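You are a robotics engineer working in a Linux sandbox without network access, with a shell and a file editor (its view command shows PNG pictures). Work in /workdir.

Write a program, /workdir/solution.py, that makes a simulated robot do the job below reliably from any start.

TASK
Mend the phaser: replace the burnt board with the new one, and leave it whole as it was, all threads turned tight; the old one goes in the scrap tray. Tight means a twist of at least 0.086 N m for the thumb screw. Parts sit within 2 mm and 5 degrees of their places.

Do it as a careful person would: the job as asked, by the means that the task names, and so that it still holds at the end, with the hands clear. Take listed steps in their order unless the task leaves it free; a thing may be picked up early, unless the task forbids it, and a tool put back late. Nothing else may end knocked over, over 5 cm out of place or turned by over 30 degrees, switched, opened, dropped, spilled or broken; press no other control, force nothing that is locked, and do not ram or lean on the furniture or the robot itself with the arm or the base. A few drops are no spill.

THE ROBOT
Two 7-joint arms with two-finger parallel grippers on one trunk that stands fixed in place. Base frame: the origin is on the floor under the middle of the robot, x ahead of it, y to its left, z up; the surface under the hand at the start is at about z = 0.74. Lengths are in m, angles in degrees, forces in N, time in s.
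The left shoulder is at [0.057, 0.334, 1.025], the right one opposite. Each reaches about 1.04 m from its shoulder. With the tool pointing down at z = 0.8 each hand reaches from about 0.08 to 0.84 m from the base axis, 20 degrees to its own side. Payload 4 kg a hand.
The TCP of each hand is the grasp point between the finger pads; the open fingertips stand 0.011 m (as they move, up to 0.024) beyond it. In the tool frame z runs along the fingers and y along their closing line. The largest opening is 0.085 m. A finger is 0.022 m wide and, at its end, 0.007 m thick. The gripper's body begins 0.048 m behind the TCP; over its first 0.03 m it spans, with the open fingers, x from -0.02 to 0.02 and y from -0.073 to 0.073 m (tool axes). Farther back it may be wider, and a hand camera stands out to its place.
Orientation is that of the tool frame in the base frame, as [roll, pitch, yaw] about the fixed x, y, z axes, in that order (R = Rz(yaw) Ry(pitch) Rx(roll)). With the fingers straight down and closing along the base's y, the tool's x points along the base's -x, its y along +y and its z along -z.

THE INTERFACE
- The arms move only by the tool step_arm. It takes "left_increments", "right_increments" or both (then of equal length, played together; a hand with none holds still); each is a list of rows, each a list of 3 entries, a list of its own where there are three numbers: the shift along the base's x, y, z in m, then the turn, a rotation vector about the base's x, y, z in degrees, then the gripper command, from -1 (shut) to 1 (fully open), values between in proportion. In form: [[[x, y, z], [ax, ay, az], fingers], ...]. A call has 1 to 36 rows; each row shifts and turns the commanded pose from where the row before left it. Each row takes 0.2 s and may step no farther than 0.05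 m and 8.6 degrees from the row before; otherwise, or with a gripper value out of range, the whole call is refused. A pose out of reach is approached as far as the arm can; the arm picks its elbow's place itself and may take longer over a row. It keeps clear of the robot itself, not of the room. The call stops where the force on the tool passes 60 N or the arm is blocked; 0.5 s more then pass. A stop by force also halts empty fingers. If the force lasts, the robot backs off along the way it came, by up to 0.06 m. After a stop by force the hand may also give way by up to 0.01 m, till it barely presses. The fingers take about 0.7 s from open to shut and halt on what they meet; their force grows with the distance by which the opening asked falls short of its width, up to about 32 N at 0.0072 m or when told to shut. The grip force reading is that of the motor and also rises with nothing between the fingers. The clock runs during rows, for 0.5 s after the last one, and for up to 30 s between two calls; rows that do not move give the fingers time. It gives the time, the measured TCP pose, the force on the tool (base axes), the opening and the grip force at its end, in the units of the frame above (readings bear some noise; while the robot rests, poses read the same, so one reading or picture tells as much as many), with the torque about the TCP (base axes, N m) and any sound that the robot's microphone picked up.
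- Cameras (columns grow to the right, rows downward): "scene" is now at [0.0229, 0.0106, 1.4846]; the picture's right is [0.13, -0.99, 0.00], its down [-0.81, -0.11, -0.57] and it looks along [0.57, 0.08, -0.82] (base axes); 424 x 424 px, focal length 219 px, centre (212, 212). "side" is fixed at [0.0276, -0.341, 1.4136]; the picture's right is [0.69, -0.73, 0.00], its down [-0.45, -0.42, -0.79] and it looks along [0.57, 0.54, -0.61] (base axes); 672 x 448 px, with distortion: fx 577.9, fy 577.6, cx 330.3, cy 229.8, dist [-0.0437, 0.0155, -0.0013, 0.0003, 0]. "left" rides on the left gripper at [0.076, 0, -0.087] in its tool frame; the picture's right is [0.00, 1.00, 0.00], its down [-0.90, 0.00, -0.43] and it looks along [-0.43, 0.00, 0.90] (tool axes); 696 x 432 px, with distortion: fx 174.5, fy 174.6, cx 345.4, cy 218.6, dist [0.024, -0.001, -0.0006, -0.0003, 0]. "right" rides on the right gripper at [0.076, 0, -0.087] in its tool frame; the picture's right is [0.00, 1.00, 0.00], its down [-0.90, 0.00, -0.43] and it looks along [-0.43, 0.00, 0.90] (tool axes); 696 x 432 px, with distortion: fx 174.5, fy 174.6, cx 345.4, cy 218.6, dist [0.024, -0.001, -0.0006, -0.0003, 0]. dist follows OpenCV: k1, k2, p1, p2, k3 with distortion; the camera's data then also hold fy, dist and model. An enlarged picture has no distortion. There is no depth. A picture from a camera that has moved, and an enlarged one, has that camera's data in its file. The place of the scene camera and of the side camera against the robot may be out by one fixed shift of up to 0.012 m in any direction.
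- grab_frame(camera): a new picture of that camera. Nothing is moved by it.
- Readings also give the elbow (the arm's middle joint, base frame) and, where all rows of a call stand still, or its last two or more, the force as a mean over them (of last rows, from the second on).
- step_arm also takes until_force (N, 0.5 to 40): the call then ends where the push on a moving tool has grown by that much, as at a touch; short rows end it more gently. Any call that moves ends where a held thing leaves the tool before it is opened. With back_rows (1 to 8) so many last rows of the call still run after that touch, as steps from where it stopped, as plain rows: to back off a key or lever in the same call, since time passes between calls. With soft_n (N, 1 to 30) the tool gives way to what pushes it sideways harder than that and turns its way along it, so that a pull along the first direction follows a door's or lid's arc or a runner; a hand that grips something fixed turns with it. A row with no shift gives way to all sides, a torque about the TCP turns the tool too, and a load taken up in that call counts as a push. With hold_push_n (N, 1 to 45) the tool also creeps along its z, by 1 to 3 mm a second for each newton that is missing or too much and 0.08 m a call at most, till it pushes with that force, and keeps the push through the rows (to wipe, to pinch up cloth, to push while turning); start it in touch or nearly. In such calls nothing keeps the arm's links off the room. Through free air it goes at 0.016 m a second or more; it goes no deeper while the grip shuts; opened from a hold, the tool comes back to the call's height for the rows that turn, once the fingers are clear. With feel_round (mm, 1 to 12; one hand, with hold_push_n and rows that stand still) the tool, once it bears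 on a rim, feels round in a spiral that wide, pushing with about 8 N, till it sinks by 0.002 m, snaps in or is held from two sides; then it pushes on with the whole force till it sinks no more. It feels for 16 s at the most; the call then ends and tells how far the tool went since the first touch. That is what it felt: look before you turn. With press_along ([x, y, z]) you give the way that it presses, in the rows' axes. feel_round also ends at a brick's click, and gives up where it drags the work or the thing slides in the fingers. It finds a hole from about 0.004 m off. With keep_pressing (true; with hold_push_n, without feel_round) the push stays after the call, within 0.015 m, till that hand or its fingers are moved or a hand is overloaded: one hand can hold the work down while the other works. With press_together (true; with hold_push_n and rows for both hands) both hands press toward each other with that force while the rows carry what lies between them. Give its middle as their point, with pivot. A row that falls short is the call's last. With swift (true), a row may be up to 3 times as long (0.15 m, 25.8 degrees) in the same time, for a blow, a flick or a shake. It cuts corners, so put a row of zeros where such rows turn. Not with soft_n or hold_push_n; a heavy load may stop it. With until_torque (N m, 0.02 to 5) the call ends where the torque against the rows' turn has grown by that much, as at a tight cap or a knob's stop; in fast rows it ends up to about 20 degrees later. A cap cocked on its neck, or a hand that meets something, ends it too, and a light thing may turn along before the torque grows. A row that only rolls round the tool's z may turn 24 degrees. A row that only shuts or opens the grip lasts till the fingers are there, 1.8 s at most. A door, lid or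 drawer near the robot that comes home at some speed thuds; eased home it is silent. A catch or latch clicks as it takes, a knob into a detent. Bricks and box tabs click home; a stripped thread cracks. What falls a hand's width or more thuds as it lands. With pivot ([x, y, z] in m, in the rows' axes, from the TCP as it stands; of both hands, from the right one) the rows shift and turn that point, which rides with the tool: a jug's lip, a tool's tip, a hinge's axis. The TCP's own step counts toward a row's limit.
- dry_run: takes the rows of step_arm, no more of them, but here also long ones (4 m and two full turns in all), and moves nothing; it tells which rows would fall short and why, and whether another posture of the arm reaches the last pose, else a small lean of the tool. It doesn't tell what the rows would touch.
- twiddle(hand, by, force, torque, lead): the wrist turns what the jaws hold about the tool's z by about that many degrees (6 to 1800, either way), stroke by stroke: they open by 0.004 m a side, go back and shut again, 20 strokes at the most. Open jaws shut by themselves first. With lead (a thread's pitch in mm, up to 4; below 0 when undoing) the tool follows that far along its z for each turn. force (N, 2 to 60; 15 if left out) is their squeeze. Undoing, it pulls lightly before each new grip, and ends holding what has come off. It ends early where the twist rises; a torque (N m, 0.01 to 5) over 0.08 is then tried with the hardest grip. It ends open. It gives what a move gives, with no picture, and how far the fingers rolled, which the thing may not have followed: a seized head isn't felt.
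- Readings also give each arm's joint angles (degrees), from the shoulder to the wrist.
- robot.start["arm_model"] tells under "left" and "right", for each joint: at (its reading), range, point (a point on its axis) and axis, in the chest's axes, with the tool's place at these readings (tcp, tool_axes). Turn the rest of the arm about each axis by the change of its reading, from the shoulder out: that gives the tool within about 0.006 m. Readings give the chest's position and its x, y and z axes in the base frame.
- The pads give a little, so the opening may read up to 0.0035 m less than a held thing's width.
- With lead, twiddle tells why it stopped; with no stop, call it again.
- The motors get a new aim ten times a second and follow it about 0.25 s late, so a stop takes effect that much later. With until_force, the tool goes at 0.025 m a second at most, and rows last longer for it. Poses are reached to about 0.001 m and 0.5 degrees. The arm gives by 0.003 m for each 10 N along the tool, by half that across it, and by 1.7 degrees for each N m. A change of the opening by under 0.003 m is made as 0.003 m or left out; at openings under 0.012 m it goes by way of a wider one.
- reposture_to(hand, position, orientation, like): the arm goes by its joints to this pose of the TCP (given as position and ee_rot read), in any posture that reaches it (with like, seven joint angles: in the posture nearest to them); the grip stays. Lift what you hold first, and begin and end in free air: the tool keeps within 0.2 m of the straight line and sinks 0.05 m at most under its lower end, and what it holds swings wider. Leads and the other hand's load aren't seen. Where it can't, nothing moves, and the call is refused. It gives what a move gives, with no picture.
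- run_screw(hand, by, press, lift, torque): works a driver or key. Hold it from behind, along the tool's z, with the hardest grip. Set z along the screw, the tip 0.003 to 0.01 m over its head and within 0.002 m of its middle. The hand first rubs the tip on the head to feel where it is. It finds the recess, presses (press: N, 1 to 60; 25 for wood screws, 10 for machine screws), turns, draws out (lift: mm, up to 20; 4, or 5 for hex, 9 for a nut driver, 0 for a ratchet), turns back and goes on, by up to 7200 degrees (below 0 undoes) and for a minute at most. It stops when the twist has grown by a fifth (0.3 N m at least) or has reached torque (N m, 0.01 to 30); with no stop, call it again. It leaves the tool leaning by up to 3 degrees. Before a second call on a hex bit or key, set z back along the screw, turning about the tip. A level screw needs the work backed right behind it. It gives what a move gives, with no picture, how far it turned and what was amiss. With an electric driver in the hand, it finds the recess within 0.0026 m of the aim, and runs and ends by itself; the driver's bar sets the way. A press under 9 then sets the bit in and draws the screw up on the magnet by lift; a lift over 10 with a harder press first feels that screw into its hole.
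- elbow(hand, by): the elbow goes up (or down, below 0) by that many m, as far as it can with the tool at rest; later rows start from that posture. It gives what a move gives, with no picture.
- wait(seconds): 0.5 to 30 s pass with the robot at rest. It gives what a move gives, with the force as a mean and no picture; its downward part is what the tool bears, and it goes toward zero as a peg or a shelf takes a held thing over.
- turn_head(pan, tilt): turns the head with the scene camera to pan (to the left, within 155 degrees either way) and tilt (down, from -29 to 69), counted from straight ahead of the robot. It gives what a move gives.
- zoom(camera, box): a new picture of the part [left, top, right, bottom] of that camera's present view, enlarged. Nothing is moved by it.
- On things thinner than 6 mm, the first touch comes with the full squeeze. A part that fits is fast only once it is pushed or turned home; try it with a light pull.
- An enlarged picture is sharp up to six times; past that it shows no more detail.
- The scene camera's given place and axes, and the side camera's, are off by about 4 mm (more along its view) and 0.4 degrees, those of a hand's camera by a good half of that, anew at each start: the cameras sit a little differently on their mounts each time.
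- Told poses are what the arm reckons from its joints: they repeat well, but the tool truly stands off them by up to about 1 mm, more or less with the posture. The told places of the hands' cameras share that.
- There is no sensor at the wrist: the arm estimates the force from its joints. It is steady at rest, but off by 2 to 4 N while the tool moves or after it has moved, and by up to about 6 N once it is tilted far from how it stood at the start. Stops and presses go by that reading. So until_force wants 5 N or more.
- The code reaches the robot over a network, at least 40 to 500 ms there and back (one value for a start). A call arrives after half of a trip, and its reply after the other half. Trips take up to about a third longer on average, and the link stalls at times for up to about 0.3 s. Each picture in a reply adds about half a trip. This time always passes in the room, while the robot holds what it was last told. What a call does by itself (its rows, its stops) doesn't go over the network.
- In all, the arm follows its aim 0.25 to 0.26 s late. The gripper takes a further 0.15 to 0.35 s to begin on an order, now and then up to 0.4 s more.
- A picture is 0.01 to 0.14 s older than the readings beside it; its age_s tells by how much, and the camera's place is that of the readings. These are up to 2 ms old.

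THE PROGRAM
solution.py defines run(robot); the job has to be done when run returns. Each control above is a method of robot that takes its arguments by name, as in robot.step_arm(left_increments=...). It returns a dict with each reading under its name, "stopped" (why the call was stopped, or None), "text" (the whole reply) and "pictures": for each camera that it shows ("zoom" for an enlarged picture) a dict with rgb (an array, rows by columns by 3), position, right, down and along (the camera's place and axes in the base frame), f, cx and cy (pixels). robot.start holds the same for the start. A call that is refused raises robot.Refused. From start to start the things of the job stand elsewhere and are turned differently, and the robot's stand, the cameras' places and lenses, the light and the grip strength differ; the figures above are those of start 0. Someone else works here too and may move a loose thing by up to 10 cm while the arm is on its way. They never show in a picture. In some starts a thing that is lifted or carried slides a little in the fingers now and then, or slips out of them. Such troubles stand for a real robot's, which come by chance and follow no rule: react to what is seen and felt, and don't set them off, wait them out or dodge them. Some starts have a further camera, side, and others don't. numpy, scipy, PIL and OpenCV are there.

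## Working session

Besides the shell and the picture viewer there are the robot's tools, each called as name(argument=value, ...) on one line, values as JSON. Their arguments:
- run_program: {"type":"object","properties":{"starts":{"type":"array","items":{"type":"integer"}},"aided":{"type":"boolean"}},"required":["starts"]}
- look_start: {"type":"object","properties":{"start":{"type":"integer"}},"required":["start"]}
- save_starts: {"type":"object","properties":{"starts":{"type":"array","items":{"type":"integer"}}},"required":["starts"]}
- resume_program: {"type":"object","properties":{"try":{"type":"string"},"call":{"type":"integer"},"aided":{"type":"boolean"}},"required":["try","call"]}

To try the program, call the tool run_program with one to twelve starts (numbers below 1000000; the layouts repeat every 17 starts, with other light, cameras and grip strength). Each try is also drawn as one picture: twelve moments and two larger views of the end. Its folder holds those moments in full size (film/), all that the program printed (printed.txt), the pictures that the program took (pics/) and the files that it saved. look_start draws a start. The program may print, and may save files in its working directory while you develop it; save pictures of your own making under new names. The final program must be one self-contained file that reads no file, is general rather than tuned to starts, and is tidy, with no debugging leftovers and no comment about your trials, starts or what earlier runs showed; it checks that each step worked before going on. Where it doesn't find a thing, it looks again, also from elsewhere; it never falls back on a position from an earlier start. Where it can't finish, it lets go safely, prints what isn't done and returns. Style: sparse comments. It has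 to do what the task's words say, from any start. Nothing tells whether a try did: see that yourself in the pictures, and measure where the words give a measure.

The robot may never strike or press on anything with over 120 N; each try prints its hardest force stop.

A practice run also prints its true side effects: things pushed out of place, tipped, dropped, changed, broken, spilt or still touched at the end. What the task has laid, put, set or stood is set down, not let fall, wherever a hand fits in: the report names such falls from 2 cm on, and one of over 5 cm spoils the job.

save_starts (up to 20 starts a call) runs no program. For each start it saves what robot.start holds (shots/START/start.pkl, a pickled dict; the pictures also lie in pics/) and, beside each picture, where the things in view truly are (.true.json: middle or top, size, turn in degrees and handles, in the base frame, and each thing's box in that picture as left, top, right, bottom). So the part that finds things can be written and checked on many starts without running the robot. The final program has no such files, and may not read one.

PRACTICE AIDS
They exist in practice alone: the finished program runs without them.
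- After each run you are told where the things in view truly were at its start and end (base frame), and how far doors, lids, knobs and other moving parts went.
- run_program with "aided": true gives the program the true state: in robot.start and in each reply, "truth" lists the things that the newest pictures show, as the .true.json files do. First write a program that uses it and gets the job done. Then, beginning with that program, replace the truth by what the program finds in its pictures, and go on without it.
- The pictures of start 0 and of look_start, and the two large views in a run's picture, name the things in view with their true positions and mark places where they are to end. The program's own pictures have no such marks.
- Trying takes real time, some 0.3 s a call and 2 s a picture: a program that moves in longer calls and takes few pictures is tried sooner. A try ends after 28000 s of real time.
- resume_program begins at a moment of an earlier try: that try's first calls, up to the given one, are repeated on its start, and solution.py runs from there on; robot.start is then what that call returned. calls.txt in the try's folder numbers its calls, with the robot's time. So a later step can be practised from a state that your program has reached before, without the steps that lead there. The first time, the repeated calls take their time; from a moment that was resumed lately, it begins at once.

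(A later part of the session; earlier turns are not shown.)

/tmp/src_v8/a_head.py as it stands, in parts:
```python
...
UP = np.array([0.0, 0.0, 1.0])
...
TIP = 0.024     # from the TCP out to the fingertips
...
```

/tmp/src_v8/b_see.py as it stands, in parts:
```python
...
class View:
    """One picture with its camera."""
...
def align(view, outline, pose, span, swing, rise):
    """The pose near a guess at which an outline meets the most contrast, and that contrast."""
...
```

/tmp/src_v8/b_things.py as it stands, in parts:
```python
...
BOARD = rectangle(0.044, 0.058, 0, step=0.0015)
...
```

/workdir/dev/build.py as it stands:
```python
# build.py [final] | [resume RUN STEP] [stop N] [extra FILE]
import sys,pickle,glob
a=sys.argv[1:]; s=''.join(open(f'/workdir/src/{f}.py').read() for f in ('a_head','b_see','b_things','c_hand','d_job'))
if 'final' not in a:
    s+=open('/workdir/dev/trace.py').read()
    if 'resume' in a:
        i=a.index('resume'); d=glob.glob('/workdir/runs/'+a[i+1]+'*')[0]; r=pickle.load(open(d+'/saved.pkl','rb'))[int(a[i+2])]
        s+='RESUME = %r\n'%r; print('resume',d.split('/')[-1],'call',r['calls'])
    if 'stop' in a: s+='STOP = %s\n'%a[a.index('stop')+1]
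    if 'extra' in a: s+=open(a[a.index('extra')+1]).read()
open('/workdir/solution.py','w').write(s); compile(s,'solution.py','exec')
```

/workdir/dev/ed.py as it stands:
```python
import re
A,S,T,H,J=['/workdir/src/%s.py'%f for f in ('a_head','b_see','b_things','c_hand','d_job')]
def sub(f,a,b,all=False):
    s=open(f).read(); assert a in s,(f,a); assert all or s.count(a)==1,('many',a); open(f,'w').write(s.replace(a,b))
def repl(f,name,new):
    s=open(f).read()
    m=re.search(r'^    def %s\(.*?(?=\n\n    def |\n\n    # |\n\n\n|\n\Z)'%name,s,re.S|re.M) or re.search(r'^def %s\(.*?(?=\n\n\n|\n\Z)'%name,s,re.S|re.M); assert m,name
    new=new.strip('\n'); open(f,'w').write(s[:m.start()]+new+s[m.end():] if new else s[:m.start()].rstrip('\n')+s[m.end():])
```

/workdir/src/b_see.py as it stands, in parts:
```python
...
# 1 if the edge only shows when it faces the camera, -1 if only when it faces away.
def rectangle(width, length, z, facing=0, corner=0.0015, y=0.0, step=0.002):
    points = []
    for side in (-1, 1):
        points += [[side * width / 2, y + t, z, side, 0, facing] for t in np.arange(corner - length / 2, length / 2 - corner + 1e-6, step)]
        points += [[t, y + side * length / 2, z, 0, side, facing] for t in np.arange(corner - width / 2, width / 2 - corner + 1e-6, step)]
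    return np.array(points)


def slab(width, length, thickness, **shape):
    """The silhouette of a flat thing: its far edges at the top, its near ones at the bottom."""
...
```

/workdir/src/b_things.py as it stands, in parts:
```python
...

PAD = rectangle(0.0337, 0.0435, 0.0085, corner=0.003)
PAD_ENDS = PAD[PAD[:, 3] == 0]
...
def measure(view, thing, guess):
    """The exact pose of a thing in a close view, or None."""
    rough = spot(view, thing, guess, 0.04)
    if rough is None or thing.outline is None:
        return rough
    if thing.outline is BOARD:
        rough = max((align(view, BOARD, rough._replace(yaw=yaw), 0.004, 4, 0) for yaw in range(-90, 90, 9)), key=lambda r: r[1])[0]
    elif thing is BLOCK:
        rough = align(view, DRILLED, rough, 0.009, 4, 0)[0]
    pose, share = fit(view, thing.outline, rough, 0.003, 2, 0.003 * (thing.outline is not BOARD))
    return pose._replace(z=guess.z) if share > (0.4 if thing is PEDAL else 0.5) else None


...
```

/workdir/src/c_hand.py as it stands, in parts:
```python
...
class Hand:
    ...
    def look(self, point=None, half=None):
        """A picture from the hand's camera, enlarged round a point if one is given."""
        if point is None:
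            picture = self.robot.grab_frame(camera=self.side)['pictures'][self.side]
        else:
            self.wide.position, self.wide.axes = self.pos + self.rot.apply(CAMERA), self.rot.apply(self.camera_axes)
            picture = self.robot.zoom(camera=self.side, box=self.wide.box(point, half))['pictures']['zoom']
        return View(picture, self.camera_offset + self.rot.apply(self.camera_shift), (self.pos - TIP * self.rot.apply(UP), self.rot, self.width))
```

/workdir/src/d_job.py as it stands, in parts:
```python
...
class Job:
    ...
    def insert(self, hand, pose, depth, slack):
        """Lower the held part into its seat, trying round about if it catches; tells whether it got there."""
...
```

run_program(starts=[131,132,133,134,135,136,137,138,139,140,141,142])

```text
start 131: the program ran to its end; ended at 986 s after 365 calls; force stops 0; side effects: none; picture: runs/083_start131/film.png
truly, at the start (base frame, m): back plate middle [0.6, -0.06, 0.813], turned -90.0 degrees; new board middle [0.681, 0.182, 0.752], turned 56.0 degrees; thumb screw middle [0.6, -0.007, 0.813], turned -90.0 degrees; thumb screw middle [0.6, -0.113, 0.813], turned -90.0 degrees; scrap top [0.662, -0.243, 0.744], turned -90.0 degrees; bone top nut middle [0.565, 0.351, 0.753], turned 0.0 degrees; bush nut middle [0.545, 0.399, 0.752], turned -39.0 degrees; bush washer middle [0.583, 0.399, 0.757], turned -90.0 degrees; phaser pedal middle [0.6, -0.06, 0.783], turned -90.0 degrees; bush nut middle [0.545, 0.441, 0.752], turned -56.0 degrees; bush washer middle [0.583, 0.441, 0.757], turned -90.0 degrees; fittings board middle [0.565, 0.435, 0.748], turned -90.0 degrees; screw block middle [0.555, -0.23, 0.749], turned -90.0 degrees; bush nut middle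 [0.545, 0.483, 0.752], turned -73.0 degrees; bush washer middle [0.583, 0.483, 0.757], turned -90.0 degrees; pole piece middle [0.582, -0.346, 0.759], turned -90.0 degrees
truly, at the end (base frame, m): back plate middle [0.6, -0.06, 0.813], turned -90.0 degrees; new board middle [0.6, -0.046, 0.792], turned -90.0 degrees; thumb screw middle [0.599, -0.008, 0.813], turned 48.0 degrees; thumb screw middle [0.6, -0.113, 0.813], turned 12.0 degrees; burnt board middle [0.66, -0.244, 0.756], turned -90.0 degrees; scrap top [0.662, -0.243, 0.744], turned -90.0 degrees; ukulele neck middle [0.46, 0.548, 0.767], turned -90.0 degrees; bush nut middle [0.545, 0.399, 0.752], turned -39.0 degrees; bush nut middle [0.545, 0.441, 0.752], turned -56.0 degrees; bone top nut middle [0.565, 0.351, 0.753], turned 0.0 degrees; neck stand middle [0.46, 0.532, 0.748], turned -90.0 degrees; pole piece middle [0.582, -0.346, 0.759], turned -90.0 degrees; pole piece middle [0.582, -0.378, 0.759], turned -90.0 degrees; pole piece middle [0.582, -0.41, 0.759], turned -90.0 degrees; bush washer middle [0.583, 0.399, 0.757], turned -90.0 degrees; bush nut middle [0.545, 0.483, 0.752], turned -73.0 degrees
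ran through at 986 s

start 132: the program ran to its end; ended at 1035 s after 376 calls; force stops 0; side effects: none; picture: runs/083_start132/film.png
truly, at the start (base frame, m): back plate middle [0.65, 0.09, 0.813], turned -90.0 degrees; new board middle [0.506, 0.11, 0.752], turned -31.0 degrees; thumb screw middle [0.65, 0.143, 0.813], turned -90.0 degrees; thumb screw middle [0.65, 0.038, 0.813], turned -90.0 degrees; scrap top [0.712, -0.093, 0.744], turned -90.0 degrees; pole piece middle [0.632, -0.196, 0.759], turned -90.0 degrees; pole piece middle [0.632, -0.228, 0.759], turned -90.0 degrees; screw block middle [0.605, -0.08, 0.749], turned -90.0 degrees; pole piece middle [0.632, -0.26, 0.759], turned -90.0 degrees; pole piece middle [0.632, -0.292, 0.759], turned -90.0 degrees; pole piece middle [0.668, -0.196, 0.759], turned -90.0 degrees; pole piece middle [0.668, -0.228, 0.759], turned -90.0 degrees; pole block middle [0.65, -0.244, 0.748], turned -90.0 degrees; pole piece middle [0.668, -0.26, 0.759], turned -90.0 degrees; pole piece middle [0.668, -0.292, 0.759], turned -90.0 degrees; bone top nut middle [0.615, 0.501, 0.753], turned 0.0 degrees
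truly, at the end (base frame, m): back plate middle [0.65, 0.089, 0.813], turned -90.0 degrees; new board middle [0.65, 0.104, 0.792], turned -90.0 degrees; thumb screw middle [0.649, 0.142, 0.813], turned 138.0 degrees; thumb screw middle [0.65, 0.037, 0.813], turned 44.0 degrees; burnt board middle [0.709, -0.093, 0.756], turned -90.0 degrees; scrap top [0.713, -0.093, 0.744], turned -90.0 degrees; pole piece middle [0.632, -0.26, 0.759], turned -90.0 degrees; bone top nut middle [0.615, 0.501, 0.753], turned 0.0 degrees; pole piece middle [0.632, -0.228, 0.759], turned -90.0 degrees; bush nut middle [0.595, 0.549, 0.752], turned -39.0 degrees; pole piece middle [0.632, -0.196, 0.759], turned -90.0 degrees; pole block middle [0.65, -0.244, 0.748], turned -90.0 degrees; bush washer middle [0.633, 0.549, 0.757], turned -90.0 degrees; pole piece middle [0.668, -0.228, 0.759], turned -90.0 degrees; bush nut middle [0.595, 0.591, 0.752], turned -56.0 degrees
ran through at 1035 s

start 133: the program ran to its end; ended at 888 s after 364 calls; force stops 0; side effects: none; picture: runs/083_start133/film.png
truly, at the start (base frame, m): back plate middle [0.6, -0.01, 0.813], turned -90.0 degrees; new board middle [0.578, 0.141, 0.752], turned 51.0 degrees; thumb screw middle [0.6, 0.043, 0.813], turned -90.0 degrees; thumb screw middle [0.6, -0.062, 0.813], turned -90.0 degrees; scrap top [0.662, -0.193, 0.744], turned -90.0 degrees; pole piece middle [0.582, -0.296, 0.759], turned -90.0 degrees; screw block middle [0.555, -0.18, 0.749], turned -90.0 degrees; pole piece middle [0.582, -0.328, 0.759], turned -90.0 degrees; pole piece middle [0.618, -0.296, 0.759], turned -90.0 degrees; pole piece middle [0.582, -0.36, 0.759], turned -90.0 degrees; pole piece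 middle [0.618, -0.328, 0.759], turned -90.0 degrees; pole block middle [0.6, -0.344, 0.748], turned -90.0 degrees; pole piece middle [0.618, -0.36, 0.759], turned -90.0 degrees; pole piece middle [0.582, -0.392, 0.759], turned -90.0 degrees; phaser pedal middle [0.6, -0.01, 0.783], turned -90.0 degrees; pole piece middle [0.618, -0.392, 0.759], turned -90.0 degrees
truly, at the end (base frame, m): back plate middle [0.599, -0.009, 0.813], turned -90.0 degrees; new board middle [0.599, 0.005, 0.792], turned -91.0 degrees; thumb screw middle [0.599, 0.043, 0.813], turned 45.0 degrees; thumb screw middle [0.599, -0.062, 0.813], turned 35.0 degrees; burnt board middle [0.66, -0.191, 0.756], turned -84.0 degrees; scrap top [0.662, -0.193, 0.744], turned -90.0 degrees; bush nut middle [0.545, 0.449, 0.752], turned -39.0 degrees; bone top nut middle [0.565, 0.401, 0.753], turned 0.0 degrees; pole piece middle [0.582, -0.36, 0.759], turned -90.0 degrees; pole piece middle [0.582, -0.328, 0.759], turned -90.0 degrees; pole piece middle [0.582, -0.392, 0.759], turned -90.0 degrees; pole piece middle [0.582, -0.296, 0.759], turned -90.0 degrees; bush nut middle [0.545, 0.491, 0.752], turned -56.0 degrees; ukulele neck middle [0.46, 0.598, 0.767], turned -90.0 degrees; bush washer middle [0.583, 0.449, 0.757], turned -90.0 degrees; pole block middle [0.6, -0.344, 0.748], turned -90.0 degrees
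ran through at 888 s

start 134: the program ran to its end; ended at 961 s after 372 calls; force stops 0; side effects: none; picture: runs/083_start134/film.png
truly, at the start (base frame, m): back plate middle [0.6, -0.01, 0.813], turned -90.0 degrees; new board middle [0.655, 0.186, 0.752], turned -120.0 degrees; thumb screw middle [0.6, 0.043, 0.813], turned -90.0 degrees; thumb screw middle [0.6, -0.062, 0.813], turned -90.0 degrees; scrap top [0.662, -0.193, 0.744], turned -90.0 degrees; screw block middle [0.555, -0.18, 0.749], turned -90.0 degrees; pole piece middle [0.582, -0.296, 0.759], turned -90.0 degrees; pole piece middle [0.582, -0.328, 0.759], turned -90.0 degrees; pole piece middle [0.618, -0.296, 0.759], turned -90.0 degrees; pole piece middle [0.618, -0.328, 0.759], turned -90.0 degrees; pole piece middle [0.582, -0.36, 0.759], turned -90.0 degrees; pole block middle [0.6, -0.344, 0.748], turned -90.0 degrees; scrap tray middle [0.662, -0.193, 0.751], turned -90.0 degrees; pole piece middle [0.618, -0.36, 0.759], turned -90.0 degrees; phaser pedal middle [0.6, -0.01, 0.783], turned -90.0 degrees; pole piece middle [0.582, -0.392, 0.759], turned -90.0 degrees
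truly, at the end (base frame, m): back plate middle [0.599, -0.01, 0.813], turned -90.0 degrees; new board middle [0.599, 0.004, 0.792], turned -90.0 degrees; thumb screw middle [0.599, 0.042, 0.813], turned 47.0 degrees; thumb screw middle [0.6, -0.063, 0.813], turned 37.0 degrees; burnt board middle [0.66, -0.192, 0.756], turned -90.0 degrees; scrap top [0.662, -0.193, 0.744], turned -90.0 degrees; bush nut middle [0.545, 0.449, 0.752], turned -39.0 degrees; bone top nut middle [0.565, 0.401, 0.753], turned 0.0 degrees; pole piece middle [0.582, -0.36, 0.759], turned -90.0 degrees; pole piece middle [0.582, -0.328, 0.759], turned -90.0 degrees; pole piece middle [0.582, -0.392, 0.759], turned -90.0 degrees; pole piece middle [0.582, -0.296, 0.759], turned -90.0 degrees; bush nut middle [0.545, 0.491, 0.752], turned -56.0 degrees; ukulele neck middle [0.46, 0.598, 0.767], turned -90.0 degrees; bush washer middle [0.583, 0.449, 0.757], turned -90.0 degrees; pole block middle [0.6, -0.344, 0.748], turned -90.0 degrees
ran through at 961 s

start 135: the program ran to its end; ended at 1085 s after 472 calls; force stops 0; side effects: none; picture: runs/083_start135/film.png
truly, at the start (base frame, m): back plate middle [0.55, -0.01, 0.813], turned -90.0 degrees; new board middle [0.43, 0.026, 0.752], turned 76.0 degrees; thumb screw middle [0.55, 0.043, 0.813], turned -90.0 degrees; thumb screw middle [0.55, -0.062, 0.813], turned -90.0 degrees; scrap top [0.612, -0.193, 0.744], turned -90.0 degrees; phaser pedal middle [0.55, -0.01, 0.783], turned -90.0 degrees; screw block middle [0.505, -0.18, 0.749], turned -90.0 degrees; pole piece middle [0.532, -0.296, 0.759], turned -90.0 degrees; bone top nut middle [0.515, 0.401, 0.753], turned 0.0 degrees; pole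 piece middle [0.568, -0.296, 0.759], turned -90.0 degrees; pole piece middle [0.532, -0.328, 0.759], turned -90.0 degrees; scrap tray middle [0.612, -0.193, 0.751], turned -90.0 degrees; pole piece middle [0.568, -0.328, 0.759], turned -90.0 degrees; pole piece middle [0.532, -0.36, 0.759], turned -90.0 degrees; bush nut middle [0.495, 0.449, 0.752], turned -39.0 degrees; pole block middle [0.55, -0.344, 0.748], turned -90.0 degrees
truly, at the end (base frame, m): back plate middle [0.55, -0.01, 0.813], turned -90.0 degrees; new board middle [0.55, 0.004, 0.792], turned -90.0 degrees; thumb screw middle [0.549, 0.043, 0.813], turned 30.0 degrees; thumb screw middle [0.55, -0.062, 0.813], turned 28.0 degrees; burnt board middle [0.609, -0.192, 0.756], turned -90.0 degrees; scrap top [0.612, -0.193, 0.744], turned -90.0 degrees; pole piece middle [0.532, -0.36, 0.759], turned -90.0 degrees; bone top nut middle [0.515, 0.401, 0.753], turned 0.0 degrees; pole piece middle [0.532, -0.392, 0.759], turned -90.0 degrees; pole piece middle [0.532, -0.328, 0.759], turned -90.0 degrees; bush nut middle [0.495, 0.449, 0.752], turned -39.0 degrees; pole piece middle [0.532, -0.296, 0.759], turned -90.0 degrees; bush washer middle [0.533, 0.449, 0.757], turned -90.0 degrees; bush nut middle [0.495, 0.491, 0.752], turned -56.0 degrees; pole piece middle [0.568, -0.36, 0.759], turned -90.0 degrees; pole block middle [0.55, -0.344, 0.748], turned -90.0 degrees
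ran through at 1084 s

start 136: the program ran to its end; ended at 938 s after 386 calls; force stops 0; side effects: none; picture: runs/083_start136/film.png
truly, at the start (base frame, m): back plate middle [0.55, 0.04, 0.813], turned -90.0 degrees; new board middle [0.582, 0.253, 0.752], turned 123.0 degrees; thumb screw middle [0.55, 0.093, 0.813], turned -90.0 degrees; thumb screw middle [0.55, -0.012, 0.813], turned -90.0 degrees; scrap top [0.612, -0.143, 0.744], turned -90.0 degrees; phaser pedal middle [0.55, 0.04, 0.783], turned -90.0 degrees; screw block middle [0.505, -0.13, 0.749], turned -90.0 degrees; pole piece middle [0.532, -0.246, 0.759], turned -90.0 degrees; pole piece middle [0.568, -0.246, 0.759], turned -90.0 degrees; pole piece middle [0.532, -0.278, 0.759], turned -90.0 degrees; scrap tray middle [0.612, -0.143, 0.751], turned -90.0 degrees; pole piece middle [0.568, -0.278, 0.759], turned -90.0 degrees; pole piece middle [0.532, -0.31, 0.759], turned -90.0 degrees; pole block middle [0.55, -0.294, 0.748], turned -90.0 degrees; pole piece middle [0.568, -0.31, 0.759], turned -90.0 degrees; pole piece middle [0.532, -0.342, 0.759], turned -90.0 degrees
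truly, at the end (base frame, m): back plate middle [0.55, 0.04, 0.813], turned -90.0 degrees; new board middle [0.55, 0.054, 0.792], turned -89.0 degrees; thumb screw middle [0.549, 0.092, 0.813], turned 48.0 degrees; thumb screw middle [0.55, -0.013, 0.813], turned 31.0 degrees; burnt board middle [0.609, -0.143, 0.756], turned -90.0 degrees; scrap top [0.612, -0.143, 0.744], turned -90.0 degrees; pole piece middle [0.532, -0.342, 0.759], turned -90.0 degrees; bone top nut middle [0.515, 0.451, 0.753], turned 0.0 degrees; pole piece middle [0.532, -0.278, 0.759], turned -90.0 degrees; bush nut middle [0.495, 0.499, 0.752], turned -39.0 degrees; pole piece middle [0.532, -0.246, 0.759], turned -90.0 degrees; pole piece middle [0.568, -0.342, 0.759], turned -90.0 degrees; pole piece middle [0.568, -0.31, 0.759], turned -90.0 degrees; pole block middle [0.55, -0.294, 0.748], turned -90.0 degrees; pole piece middle [0.568, -0.278, 0.759], turned -90.0 degrees; bush washer middle [0.533, 0.499, 0.757], turned -90.0 degrees
ran through at 938 s

start 137: the program ran to its end; ended at 931 s after 359 calls; force stops 0; side effects: none; picture: runs/083_start137/film.png
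truly, at the start (base frame, m): back plate middle [0.65, -0.06, 0.813], turned -90.0 degrees; new board middle [0.7, 0.105, 0.752], turned -19.0 degrees; thumb screw middle [0.65, -0.007, 0.813], turned -90.0 degrees; thumb screw middle [0.65, -0.112, 0.813], turned -90.0 degrees; scrap top [0.712, -0.243, 0.744], turned -90.0 degrees; screw block middle [0.605, -0.23, 0.749], turned -90.0 degrees; pole piece middle [0.632, -0.346, 0.759], turned -90.0 degrees; pole piece middle [0.632, -0.378, 0.759], turned -90.0 degrees; pole piece middle [0.632, -0.41, 0.759], turned -90.0 degrees; pole piece middle [0.668, -0.346, 0.759], turned -90.0 degrees; pole piece middle [0.668, -0.378, 0.759], turned -90.0 degrees; pole piece middle [0.632, -0.442, 0.759], turned -90.0 degrees; pole block middle [0.65, -0.394, 0.748], turned -90.0 degrees; pole piece middle [0.668, -0.41, 0.759], turned -90.0 degrees; phaser pedal middle [0.65, -0.06, 0.783], turned -90.0 degrees; pole piece middle [0.668, -0.442, 0.759], turned -90.0 degrees
truly, at the end (base frame, m): back plate middle [0.649, -0.061, 0.813], turned -90.0 degrees; new board middle [0.65, -0.046, 0.792], turned -90.0 degrees; thumb screw middle [0.649, -0.008, 0.813], turned 51.0 degrees; thumb screw middle [0.65, -0.113, 0.813], turned 46.0 degrees; burnt board middle [0.71, -0.242, 0.756], turned -90.0 degrees; scrap top [0.712, -0.243, 0.744], turned -90.0 degrees; ukulele neck middle [0.51, 0.548, 0.767], turned -90.0 degrees; neck stand middle [0.51, 0.532, 0.748], turned -90.0 degrees; bush nut middle [0.595, 0.399, 0.752], turned -39.0 degrees; bush nut middle [0.595, 0.441, 0.752], turned -56.0 degrees; bone top nut middle [0.615, 0.351, 0.753], turned 0.0 degrees; pole piece middle [0.632, -0.346, 0.759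], turned -90.0 degrees; pole piece middle [0.632, -0.378, 0.759], turned -90.0 degrees; bush nut middle [0.595, 0.483, 0.752], turned -73.0 degrees; pole piece middle [0.632, -0.41, 0.759], turned -90.0 degrees; bush washer middle [0.633, 0.399, 0.757], turned -90.0 degrees
ran through at 931 s

start 138: the program ran to its end; ended at 1008 s after 410 calls; force stops 0; side effects: none; picture: runs/083_start138/film.png
truly, at the start (base frame, m): back plate middle [0.55, -0.06, 0.813], turned -90.0 degrees; new board middle [0.309, 0.004, 0.752], turned -45.0 degrees; thumb screw middle [0.55, -0.007, 0.813], turned -90.0 degrees; thumb screw middle [0.55, -0.112, 0.813], turned -90.0 degrees; scrap top [0.612, -0.243, 0.744], turned -90.0 degrees; phaser pedal middle [0.55, -0.06, 0.783], turned -90.0 degrees; pole piece middle [0.532, -0.346, 0.759], turned -90.0 degrees; pole piece middle [0.532, -0.378, 0.759], turned -90.0 degrees; pole piece middle [0.532, -0.41, 0.759], turned -90.0 degrees; pole piece middle [0.568, -0.346, 0.759], turned -90.0 degrees; pole piece middle [0.568, -0.378, 0.759], turned -90.0 degrees; screw block middle [0.505, -0.23, 0.749], turned -90.0 degrees; pole piece middle [0.532, -0.442, 0.759], turned -90.0 degrees; pole piece middle [0.568, -0.41, 0.759], turned -90.0 degrees; pole block middle [0.55, -0.394, 0.748], turned -90.0 degrees; bone top nut middle [0.515, 0.351, 0.753], turned 0.0 degrees
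truly, at the end (base frame, m): back plate middle [0.55, -0.06, 0.813], turned -90.0 degrees; new board middle [0.55, -0.046, 0.792], turned -90.0 degrees; thumb screw middle [0.549, -0.008, 0.813], turned 41.0 degrees; thumb screw middle [0.55, -0.113, 0.813], turned 44.0 degrees; burnt board middle [0.61, -0.242, 0.756], turned -90.0 degrees; scrap top [0.612, -0.243, 0.744], turned -90.0 degrees; bush nut middle [0.495, 0.399, 0.752], turned -39.0 degrees; bone top nut middle [0.515, 0.351, 0.753], turned 0.0 degrees; bush nut middle [0.495, 0.441, 0.752], turned -56.0 degrees; pole piece middle [0.532, -0.346, 0.759], turned -90.0 degrees; pole piece middle [0.532, -0.378, 0.759], turned -90.0 degrees; ukulele neck middle [0.41, 0.548, 0.767], turned -90.0 degrees; pole piece middle [0.532, -0.41, 0.759], turned -90.0 degrees; bush washer middle [0.533, 0.399, 0.757], turned -90.0 degrees; pole piece middle [0.532, -0.442, 0.759], turned -90.0 degrees; bush nut middle [0.495, 0.483, 0.752], turned -73.0 degrees
ran through at 1008 s

start 139: the program ran to its end; ended at 905 s after 361 calls; force stops 0; side effects: none; picture: runs/083_start139/film.png
truly, at the start (base frame, m): back plate middle [0.6, -0.01, 0.813], turned -90.0 degrees; new board middle [0.663, 0.225, 0.752], turned -143.0 degrees; thumb screw middle [0.6, 0.043, 0.813], turned -90.0 degrees; thumb screw middle [0.6, -0.062, 0.813], turned -90.0 degrees; scrap top [0.662, -0.193, 0.744], turned -90.0 degrees; screw block middle [0.555, -0.18, 0.749], turned -90.0 degrees; pole piece middle [0.582, -0.296, 0.759], turned -90.0 degrees; pole piece middle [0.582, -0.328, 0.759], turned -90.0 degrees; pole piece middle [0.618, -0.296, 0.759], turned -90.0 degrees; pole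 piece middle [0.618, -0.328, 0.759], turned -90.0 degrees; pole piece middle [0.582, -0.36, 0.759], turned -90.0 degrees; scrap tray middle [0.662, -0.193, 0.751], turned -90.0 degrees; phaser pedal middle [0.6, -0.01, 0.783], turned -90.0 degrees; pole block middle [0.6, -0.344, 0.748], turned -90.0 degrees; pole piece middle [0.618, -0.36, 0.759], turned -90.0 degrees; pole piece middle [0.582, -0.392, 0.759], turned -90.0 degrees
truly, at the end (base frame, m): back plate middle [0.599, -0.009, 0.813], turned -90.0 degrees; new board middle [0.6, 0.004, 0.792], turned -90.0 degrees; thumb screw middle [0.599, 0.043, 0.813], turned 52.0 degrees; thumb screw middle [0.6, -0.062, 0.813], turned 48.0 degrees; burnt board middle [0.66, -0.193, 0.756], turned -90.0 degrees; scrap top [0.662, -0.193, 0.744], turned -90.0 degrees; bush nut middle [0.545, 0.449, 0.752], turned -39.0 degrees; bone top nut middle [0.565, 0.401, 0.753], turned 0.0 degrees; pole piece middle [0.582, -0.36, 0.759], turned -90.0 degrees; pole piece middle [0.582, -0.392, 0.759], turned -90.0 degrees; pole piece middle [0.582, -0.328, 0.759], turned -90.0 degrees; pole piece middle [0.582, -0.296, 0.759], turned -90.0 degrees; bush nut middle [0.545, 0.491, 0.752], turned -56.0 degrees; ukulele neck middle [0.46, 0.598, 0.767], turned -90.0 degrees; bush washer middle [0.583, 0.449, 0.757], turned -90.0 degrees; pole block middle [0.6, -0.344, 0.748], turned -90.0 degrees
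ran through at 905 s

start 140: the program ran to its end; ended at 1289 s after 492 calls; force stops 0; side effects: none; picture: runs/083_start140/film.png
truly, at the start (base frame, m): back plate middle [0.7, -0.06, 0.813], turned -90.0 degrees; new board middle [0.589, 0.098, 0.752], turned 140.0 degrees; thumb screw middle [0.7, -0.007, 0.813], turned -90.0 degrees; thumb screw middle [0.7, -0.112, 0.813], turned -90.0 degrees; scrap top [0.762, -0.243, 0.744], turned -90.0 degrees; screw block middle [0.655, -0.23, 0.749], turned -90.0 degrees; pole piece middle [0.682, -0.346, 0.759], turned -90.0 degrees; pole piece middle [0.682, -0.378, 0.759], turned -90.0 degrees; phaser pedal middle [0.7, -0.06, 0.783], turned -90.0 degrees; pole piece middle [0.718, -0.346, 0.759], turned -90.0 degrees; pole piece middle [0.682, -0.41, 0.759], turned -90.0 degrees; pole piece middle [0.718, -0.378, 0.759], turned -90.0 degrees; pole block middle [0.7, -0.394, 0.748], turned -90.0 degrees; pole piece middle [0.682, -0.442, 0.759], turned -90.0 degrees; pole piece middle [0.718, -0.41, 0.759], turned -90.0 degrees; scrap tray middle [0.762, -0.243, 0.751], turned -90.0 degrees
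truly, at the end (base frame, m): back plate middle [0.7, -0.059, 0.813], turned -90.0 degrees; new board middle [0.7, -0.045, 0.792], turned -89.0 degrees; thumb screw middle [0.699, -0.007, 0.813], turned 59.0 degrees; thumb screw middle [0.7, -0.112, 0.813], turned 43.0 degrees; burnt board middle [0.759, -0.243, 0.756], turned -90.0 degrees; scrap top [0.762, -0.243, 0.744], turned -90.0 degrees; ukulele neck middle [0.56, 0.548, 0.767], turned -90.0 degrees; neck stand middle [0.56, 0.532, 0.748], turned -90.0 degrees; bush nut middle [0.645, 0.399, 0.752], turned -39.0 degrees; bush nut middle [0.645, 0.441, 0.752], turned -56.0 degrees; bone top nut middle [0.665, 0.351, 0.753], turned 0.0 degrees; bush nut middle [0.645, 0.483, 0.752], turned -73.0 degrees; pole piece middle [0.682, -0.346, 0.759], turned -90.0 degrees; pole piece middle [0.682, -0.378, 0.759], turned -90.0 degrees; pole piece middle [0.682, -0.41, 0.759], turned -90.0 degrees; bush washer middle [0.683, 0.399, 0.757], turned -90.0 degrees
ran through at 1289 s

start 141: the program ran to its end; ended at 1021 s after 358 calls; force stops 0; side effects: none; picture: runs/083_start141/film.png
truly, at the start (base frame, m): back plate middle [0.55, -0.01, 0.813], turned -90.0 degrees; new board middle [0.44, 0.178, 0.752], turned -11.0 degrees; thumb screw middle [0.55, 0.043, 0.813], turned -90.0 degrees; thumb screw middle [0.55, -0.062, 0.813], turned -90.0 degrees; scrap top [0.612, -0.193, 0.744], turned -90.0 degrees; screw block middle [0.505, -0.18, 0.749], turned -90.0 degrees; phaser pedal middle [0.55, -0.01, 0.783], turned -90.0 degrees; pole piece middle [0.532, -0.296, 0.759], turned -90.0 degrees; pole piece middle [0.568, -0.296, 0.759], turned -90.0 degrees; pole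 piece middle [0.532, -0.328, 0.759], turned -90.0 degrees; bone top nut middle [0.515, 0.401, 0.753], turned 0.0 degrees; scrap tray middle [0.612, -0.193, 0.751], turned -90.0 degrees; pole piece middle [0.568, -0.328, 0.759], turned -90.0 degrees; pole piece middle [0.532, -0.36, 0.759], turned -90.0 degrees; leaflet middle [0.807, 0.051, 0.873], turned -94.0 degrees; pole block middle [0.55, -0.344, 0.748], turned -90.0 degrees
truly, at the end (base frame, m): back plate middle [0.55, -0.01, 0.813], turned -90.0 degrees; new board middle [0.55, 0.004, 0.792], turned -90.0 degrees; thumb screw middle [0.549, 0.043, 0.813], turned 49.0 degrees; thumb screw middle [0.55, -0.062, 0.813], turned 43.0 degrees; burnt board middle [0.61, -0.192, 0.756], turned -90.0 degrees; scrap top [0.612, -0.193, 0.744], turned -90.0 degrees; bone top nut middle [0.515, 0.401, 0.753], turned 0.0 degrees; bush nut middle [0.495, 0.449, 0.752], turned -39.0 degrees; pole piece middle [0.532, -0.36, 0.759], turned -90.0 degrees; pole piece middle [0.532, -0.392, 0.759], turned -90.0 degrees; pole piece middle [0.532, -0.328, 0.759], turned -90.0 degrees; pole piece middle [0.532, -0.296, 0.759], turned -90.0 degrees; bush washer middle [0.533, 0.449, 0.757], turned -90.0 degrees; bush nut middle [0.495, 0.491, 0.752], turned -56.0 degrees; pole piece middle [0.568, -0.36, 0.759], turned -90.0 degrees; pole block middle [0.55, -0.344, 0.748], turned -90.0 degrees
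ran through at 1021 s

start 142: the program ran to its end; ended at 1011 s after 367 calls; force stops 0; side effects: none; picture: runs/083_start142/film.png
truly, at the start (base frame, m): back plate middle [0.65, 0.04, 0.813], turned -90.0 degrees; new board middle [0.488, 0.091, 0.752], turned 104.0 degrees; thumb screw middle [0.65, 0.093, 0.813], turned -90.0 degrees; thumb screw middle [0.65, -0.012, 0.813], turned -90.0 degrees; scrap top [0.712, -0.143, 0.744], turned -90.0 degrees; screw block middle [0.605, -0.13, 0.749], turned -90.0 degrees; pole piece middle [0.632, -0.246, 0.759], turned -90.0 degrees; pole piece middle [0.632, -0.278, 0.759], turned -90.0 degrees; pole piece middle [0.632, -0.31, 0.759], turned -90.0 degrees; pole piece middle [0.668, -0.246, 0.759], turned -90.0 degrees; phaser pedal middle [0.65, 0.04, 0.783], turned -90.0 degrees; pole piece middle [0.668, -0.278, 0.759], turned -90.0 degrees; pole piece middle [0.632, -0.342, 0.759], turned -90.0 degrees; pole block middle [0.65, -0.294, 0.748], turned -90.0 degrees; pole piece middle [0.668, -0.31, 0.759], turned -90.0 degrees; pole piece middle [0.668, -0.342, 0.759], turned -90.0 degrees
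truly, at the end (base frame, m): back plate middle [0.65, 0.04, 0.813], turned -89.0 degrees; new board middle [0.65, 0.054, 0.792], turned -90.0 degrees; thumb screw middle [0.649, 0.093, 0.813], turned 135.0 degrees; thumb screw middle [0.65, -0.012, 0.813], turned 39.0 degrees; burnt board middle [0.709, -0.142, 0.756], turned -90.0 degrees; scrap top [0.713, -0.143, 0.744], turned -90.0 degrees; pole piece middle [0.632, -0.342, 0.759], turned -90.0 degrees; pole piece middle [0.632, -0.31, 0.759], turned -90.0 degrees; bone top nut middle [0.615, 0.451, 0.753], turned 0.0 degrees; bush nut middle [0.595, 0.499, 0.752], turned -39.0 degrees; pole piece middle [0.632, -0.278, 0.759], turned -90.0 degrees; pole piece middle [0.632, -0.246, 0.759], turned -90.0 degrees; bush nut middle [0.595, 0.541, 0.752], turned -56.0 degrees; pole piece middle [0.668, -0.342, 0.759], turned -90.0 degrees; bush washer middle [0.633, 0.499, 0.757], turned -90.0 degrees; pole block middle [0.65, -0.294, 0.748], turned -90.0 degrees
ran through at 1011 s
```

```bash
cd /workdir; python dev/dg.py 083 | sed -E 's/s0 home r [^;]*;?//'
```

```text
083_start131 probes 0.9 0.3 -0.7 -0.8 (0.3) 0.1 -0.6 -0.4 | 
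083_start132 probes 1.6 0.6 -1.0 -1.1 (0.2) -0.2 -1.0 -0.7 | s0 home l [42, 23, 66, 78, -21, 92, -158] UNTWISTED [-78, 25, -100, 104, 25, 81, 154]
083_start133 probes -0.0 0.4 -0.6 -0.7 (0.3) 0.1 -0.6 -0.8 | 
083_start134 probes 0.7 0.5 -0.9 -0.9 (0.1) -0.0 -0.4 -0.7 | 
083_start135 probes 0.1 0.6 -1.3 -1.2 (5.8) (5.6) (5.7) (5.7) (5.9) (5.8) (5.5) (5.9) (5.6) (0.2) -0.5 -0.9 -0.6 | s6 slid [-3.9, 1.5, 0.8, -0.1]; s6 insert x9 False; s6 put_back; s6 again; s6 LOST in put_plate_on (back plate <516.1 -30.3 836.6 y-0.5>); s6 retrieve; s6 again
083_start136 probes 0.9 0.1 -0.8 -1.0 (0.0) 0.2 -0.4 -0.6 | s5 pick x0 False; s5 again
083_start137 probes 0.3 0.5 -0.6 -0.7 (0.2) 0.2 -0.2 -0.2 | s5 slid [-0.5, 0.0, 0.0, -4.9]
083_start138 probes 0.9 0.5 -1.1 -1.3 (0.3) -0.3 -0.7 -0.8 | s6 LOST in put_plate_on (back plate <551.5 -61.0 835.3 y-0.1>); s6 retrieve; s6 lay_out; s6 retrieve; s6 again
083_start139 probes 0.2 0.4 -0.9 -0.6 (0.3) -0.1 -0.6 -0.7 | 
083_start140 probes 0.6 -0.1 -0.7 -0.6 (0.3) -0.1 -0.4 -0.6 | s3 thud; s3 LOST in set_down (back plate <552.7 -62.6 815.0 y-0.3>); s3 retrieve; s3 again; s6 LOST in put_plate_on (back plate <627.6 -54.7 836.5 y-4.2>); s6 retrieve; s6 lay_out; s6 LOST in set_down (back plate <602.6 -66.4 802.5 y-20.2>); s6 retrieve; s6 lay_out; s6 retrieve; s6 retrieve; s6 again
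083_start141 probes 0.7 0.2 -0.9 -0.8 (0.4) -0.0 -0.4 -0.5 | 
083_start142 probes 1.3 0.5 -1.0 -1.0 (0.2) -0.0 -0.4 -0.8 | 
```

```bash
cd /workdir && grep -h "'by'" runs/083_start131/log.txt | sed -E 's/.*hand.: .(l|r)[a-z]*., .by.: (-?[0-9]+).*fingers rolled: ([-0-9.]+) \| strokes: ([0-9]+) \| stopped: (.{0,22}).*/\1 \2 \3 \4/' | tr '\n' ';'; echo; awk '/=== STEP 6/,/=== STEP 7/' runs/083_start135/log.txt | grep -v "until_force\|settled\|home " | cut -c1-170 | sed -n 1,30p; echo; awk '/=== STEP 3/,/=== STEP 4/' runs/083_start140/log.txt | grep -v "settled\|home \|spot\|fit v" | cut -c1-230 | sed -n 1,22p
```

```text
r -720 -210.0 2;r -720 -220.0 2;r 720 305.0 4;r 720 2.0 2;r 720 2.0 2;r 720 300.0 4;r 720 2.0 2;r 720 2.0 2;
  486 #211  === STEP 6 putting the plate on
  486 #211  put_plate_on 
  488 #212   see_case  R
  490 #214    fit v26 244 <550.7 -10.3 807.5 y-0.3> q0.72 from <550.6 -10.2 807.5 y-0.4>
  490 #214   -> v26
  490 #214   pick_for  R back plate <550.7 -10.3 811.5 y-0.3>
  490 #214    locate  R back plate
  492 #216     spot v27 back plate <404.0 -95.7 746.2 y-0.1> 0.04 -> <403.4 -96.3 746.2 y0.0>
  492 #216     fit v27 276 <404.0 -96.2 746.3 y-0.2> q0.77 from <403.4 -96.3 746.2 y0.0>
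  492 #216    -> <404.0 -96.2 746.2 y-0.2>
  492 #216    pick  R back plate <404.0 -96.2 746.2 y-0.2> -0.1522 [0.0000 0.0000]
  497 #220     fit v28 276 <404.2 -96.2 745.7 y-0.1> q0.71 from <404.0 -96.2 746.2 y-0.2>
  504 #225    -> True
  504 #225   -> True
  509 #227   check_grip  R
  509 #228    fit v29 276 <546.5 -8.7 823.6 y-0.4> q0.50 from <550.4 -10.2 822.8 y-0.3>
  509 #228   -> True
  509 #228   insert  R <550.7 -10.3 811.5 y-0.3> 0.0025 0.0012
  516 #234    over goal back 5.8
  524 #241    over goal back 5.6
  529 #245    over goal back 5.7
  535 #250    over goal back 5.7
  543 #257    over goal back 5.9
  551 #264    over goal back 5.8
  559 #271    over goal back 5.5
  567 #278    over goal back 5.9
  575 #285    over goal back 5.6
  576 #286   -> False
  576 #286   put_back  R
  576 #286    set_down  R <404.0 -96.2 746.2 y-0.2>

  351 #107  === STEP 3 taking the plate off
  351 #107  take_plate_off 
  357 #112   -> [0.5465 -0.0619]
  359 #113   locate  R pedal
  363 #115   -> <701.0 -59.7 811.5 y-0.1>
  363 #115   pick  R back plate <701.0 -59.7 811.5 y-0.1> -0.1089 [-0.0000 -0.0000]
  368 #118    * r {'until_force': 8} [700.9 -59.3 812.8] [179.7, -0.1, 179.9] F [-0.6, 0.7, -1.4] w 0.0603 
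  374 #123   -> True
  374 #123   set_down  R <546.5 -61.9 746.2 y-0.1>
  377 #124    * r {} [552.4 -61.8 816.8] [179.9, 0.1, 179.7] F [-1.3, 1.2, 1.0] w 0.0092 heard: thud | stopped in row 8 (right hand): the held thing left the tool; the commanded pose is now the measured one
  377 #124    LOST in set_down (back plate <552.7 -62.6 815.0 y-0.3>)
  377 #124   LOST in take_plate_off (back plate <552.7 -62.6 815.0 y-0.3>)
  377 #124  retrieve  back plate back plate
  377 #124   sight  R back plate
  377 #124    both_sides  R <552.7 -62.6 770.0 y-0.3> 0.16 0
  386 #130    -> (v18 v19)
  386 #130    triangulate ((v18 v19) back plate <552.7 -62.6 815.0 y-0.3>) -> <611.0 -54.1 745.0 y-4.4>
  386 #130    both_sides  R <611.0 -54.1 770.0 y-4.4> 0.16 1
  409 #136    -> (v20 v21)
  409 #136    triangulate ((v20 v21) back plate <611.0 -54.1 745.0 y-4.4>) -> <610.7 -54.0 745.0 y-4.8>
  409 #136   -> <610.7 -54.0 745.0 y-4.8>
  409 #136   locate  R back plate <610.7 -54.0 746.2 y-4.8>
```

```bash
cd /workdir && python - <<'E'
import sys; sys.path.insert(0,'/workdir/dev')
from ed import *
repl(S,'rectangle','''
def rectangle(width, length, z, facing=0, corner=0.0015, y=0.0, step=0.002):
    points = []
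    across, along = (np.arange(corner - size / 2, size / 2 - corner + 1e-6, step) for size in (width, length))
    for side in (-1, 1):
        points += [[side * width / 2, y + t, z, side, 0, facing] for t in along]
        points += [[t, y + side * length / 2, z, 0, side, facing] for t in across]
    return np.array(points)
''')
sub(T,'''        rough = max((align(view, BOARD, rough._replace(yaw=yaw), 0.004, 4, 0) for yaw in range(-90, 90, 9)), key=lambda r: r[1])[0]
''','''        turns = [align(view, BOARD, rough._replace(yaw=yaw), 0.004, 4, 0) for yaw in range(-90, 90, 9)]
        rough = max(turns, key=lambda turn: turn[1])[0]
''')
sub(H,'''        return View(picture, self.camera_offset + self.rot.apply(self.camera_shift), (self.pos - TIP * self.rot.apply(UP), self.rot, self.width))''','''        tool = self.pos - TIP * self.rot.apply(UP), self.rot, self.width
        return View(picture, self.camera_offset + self.rot.apply(self.camera_shift), tool)''')
E
python dev/build.py
```

```text
(no output)
```

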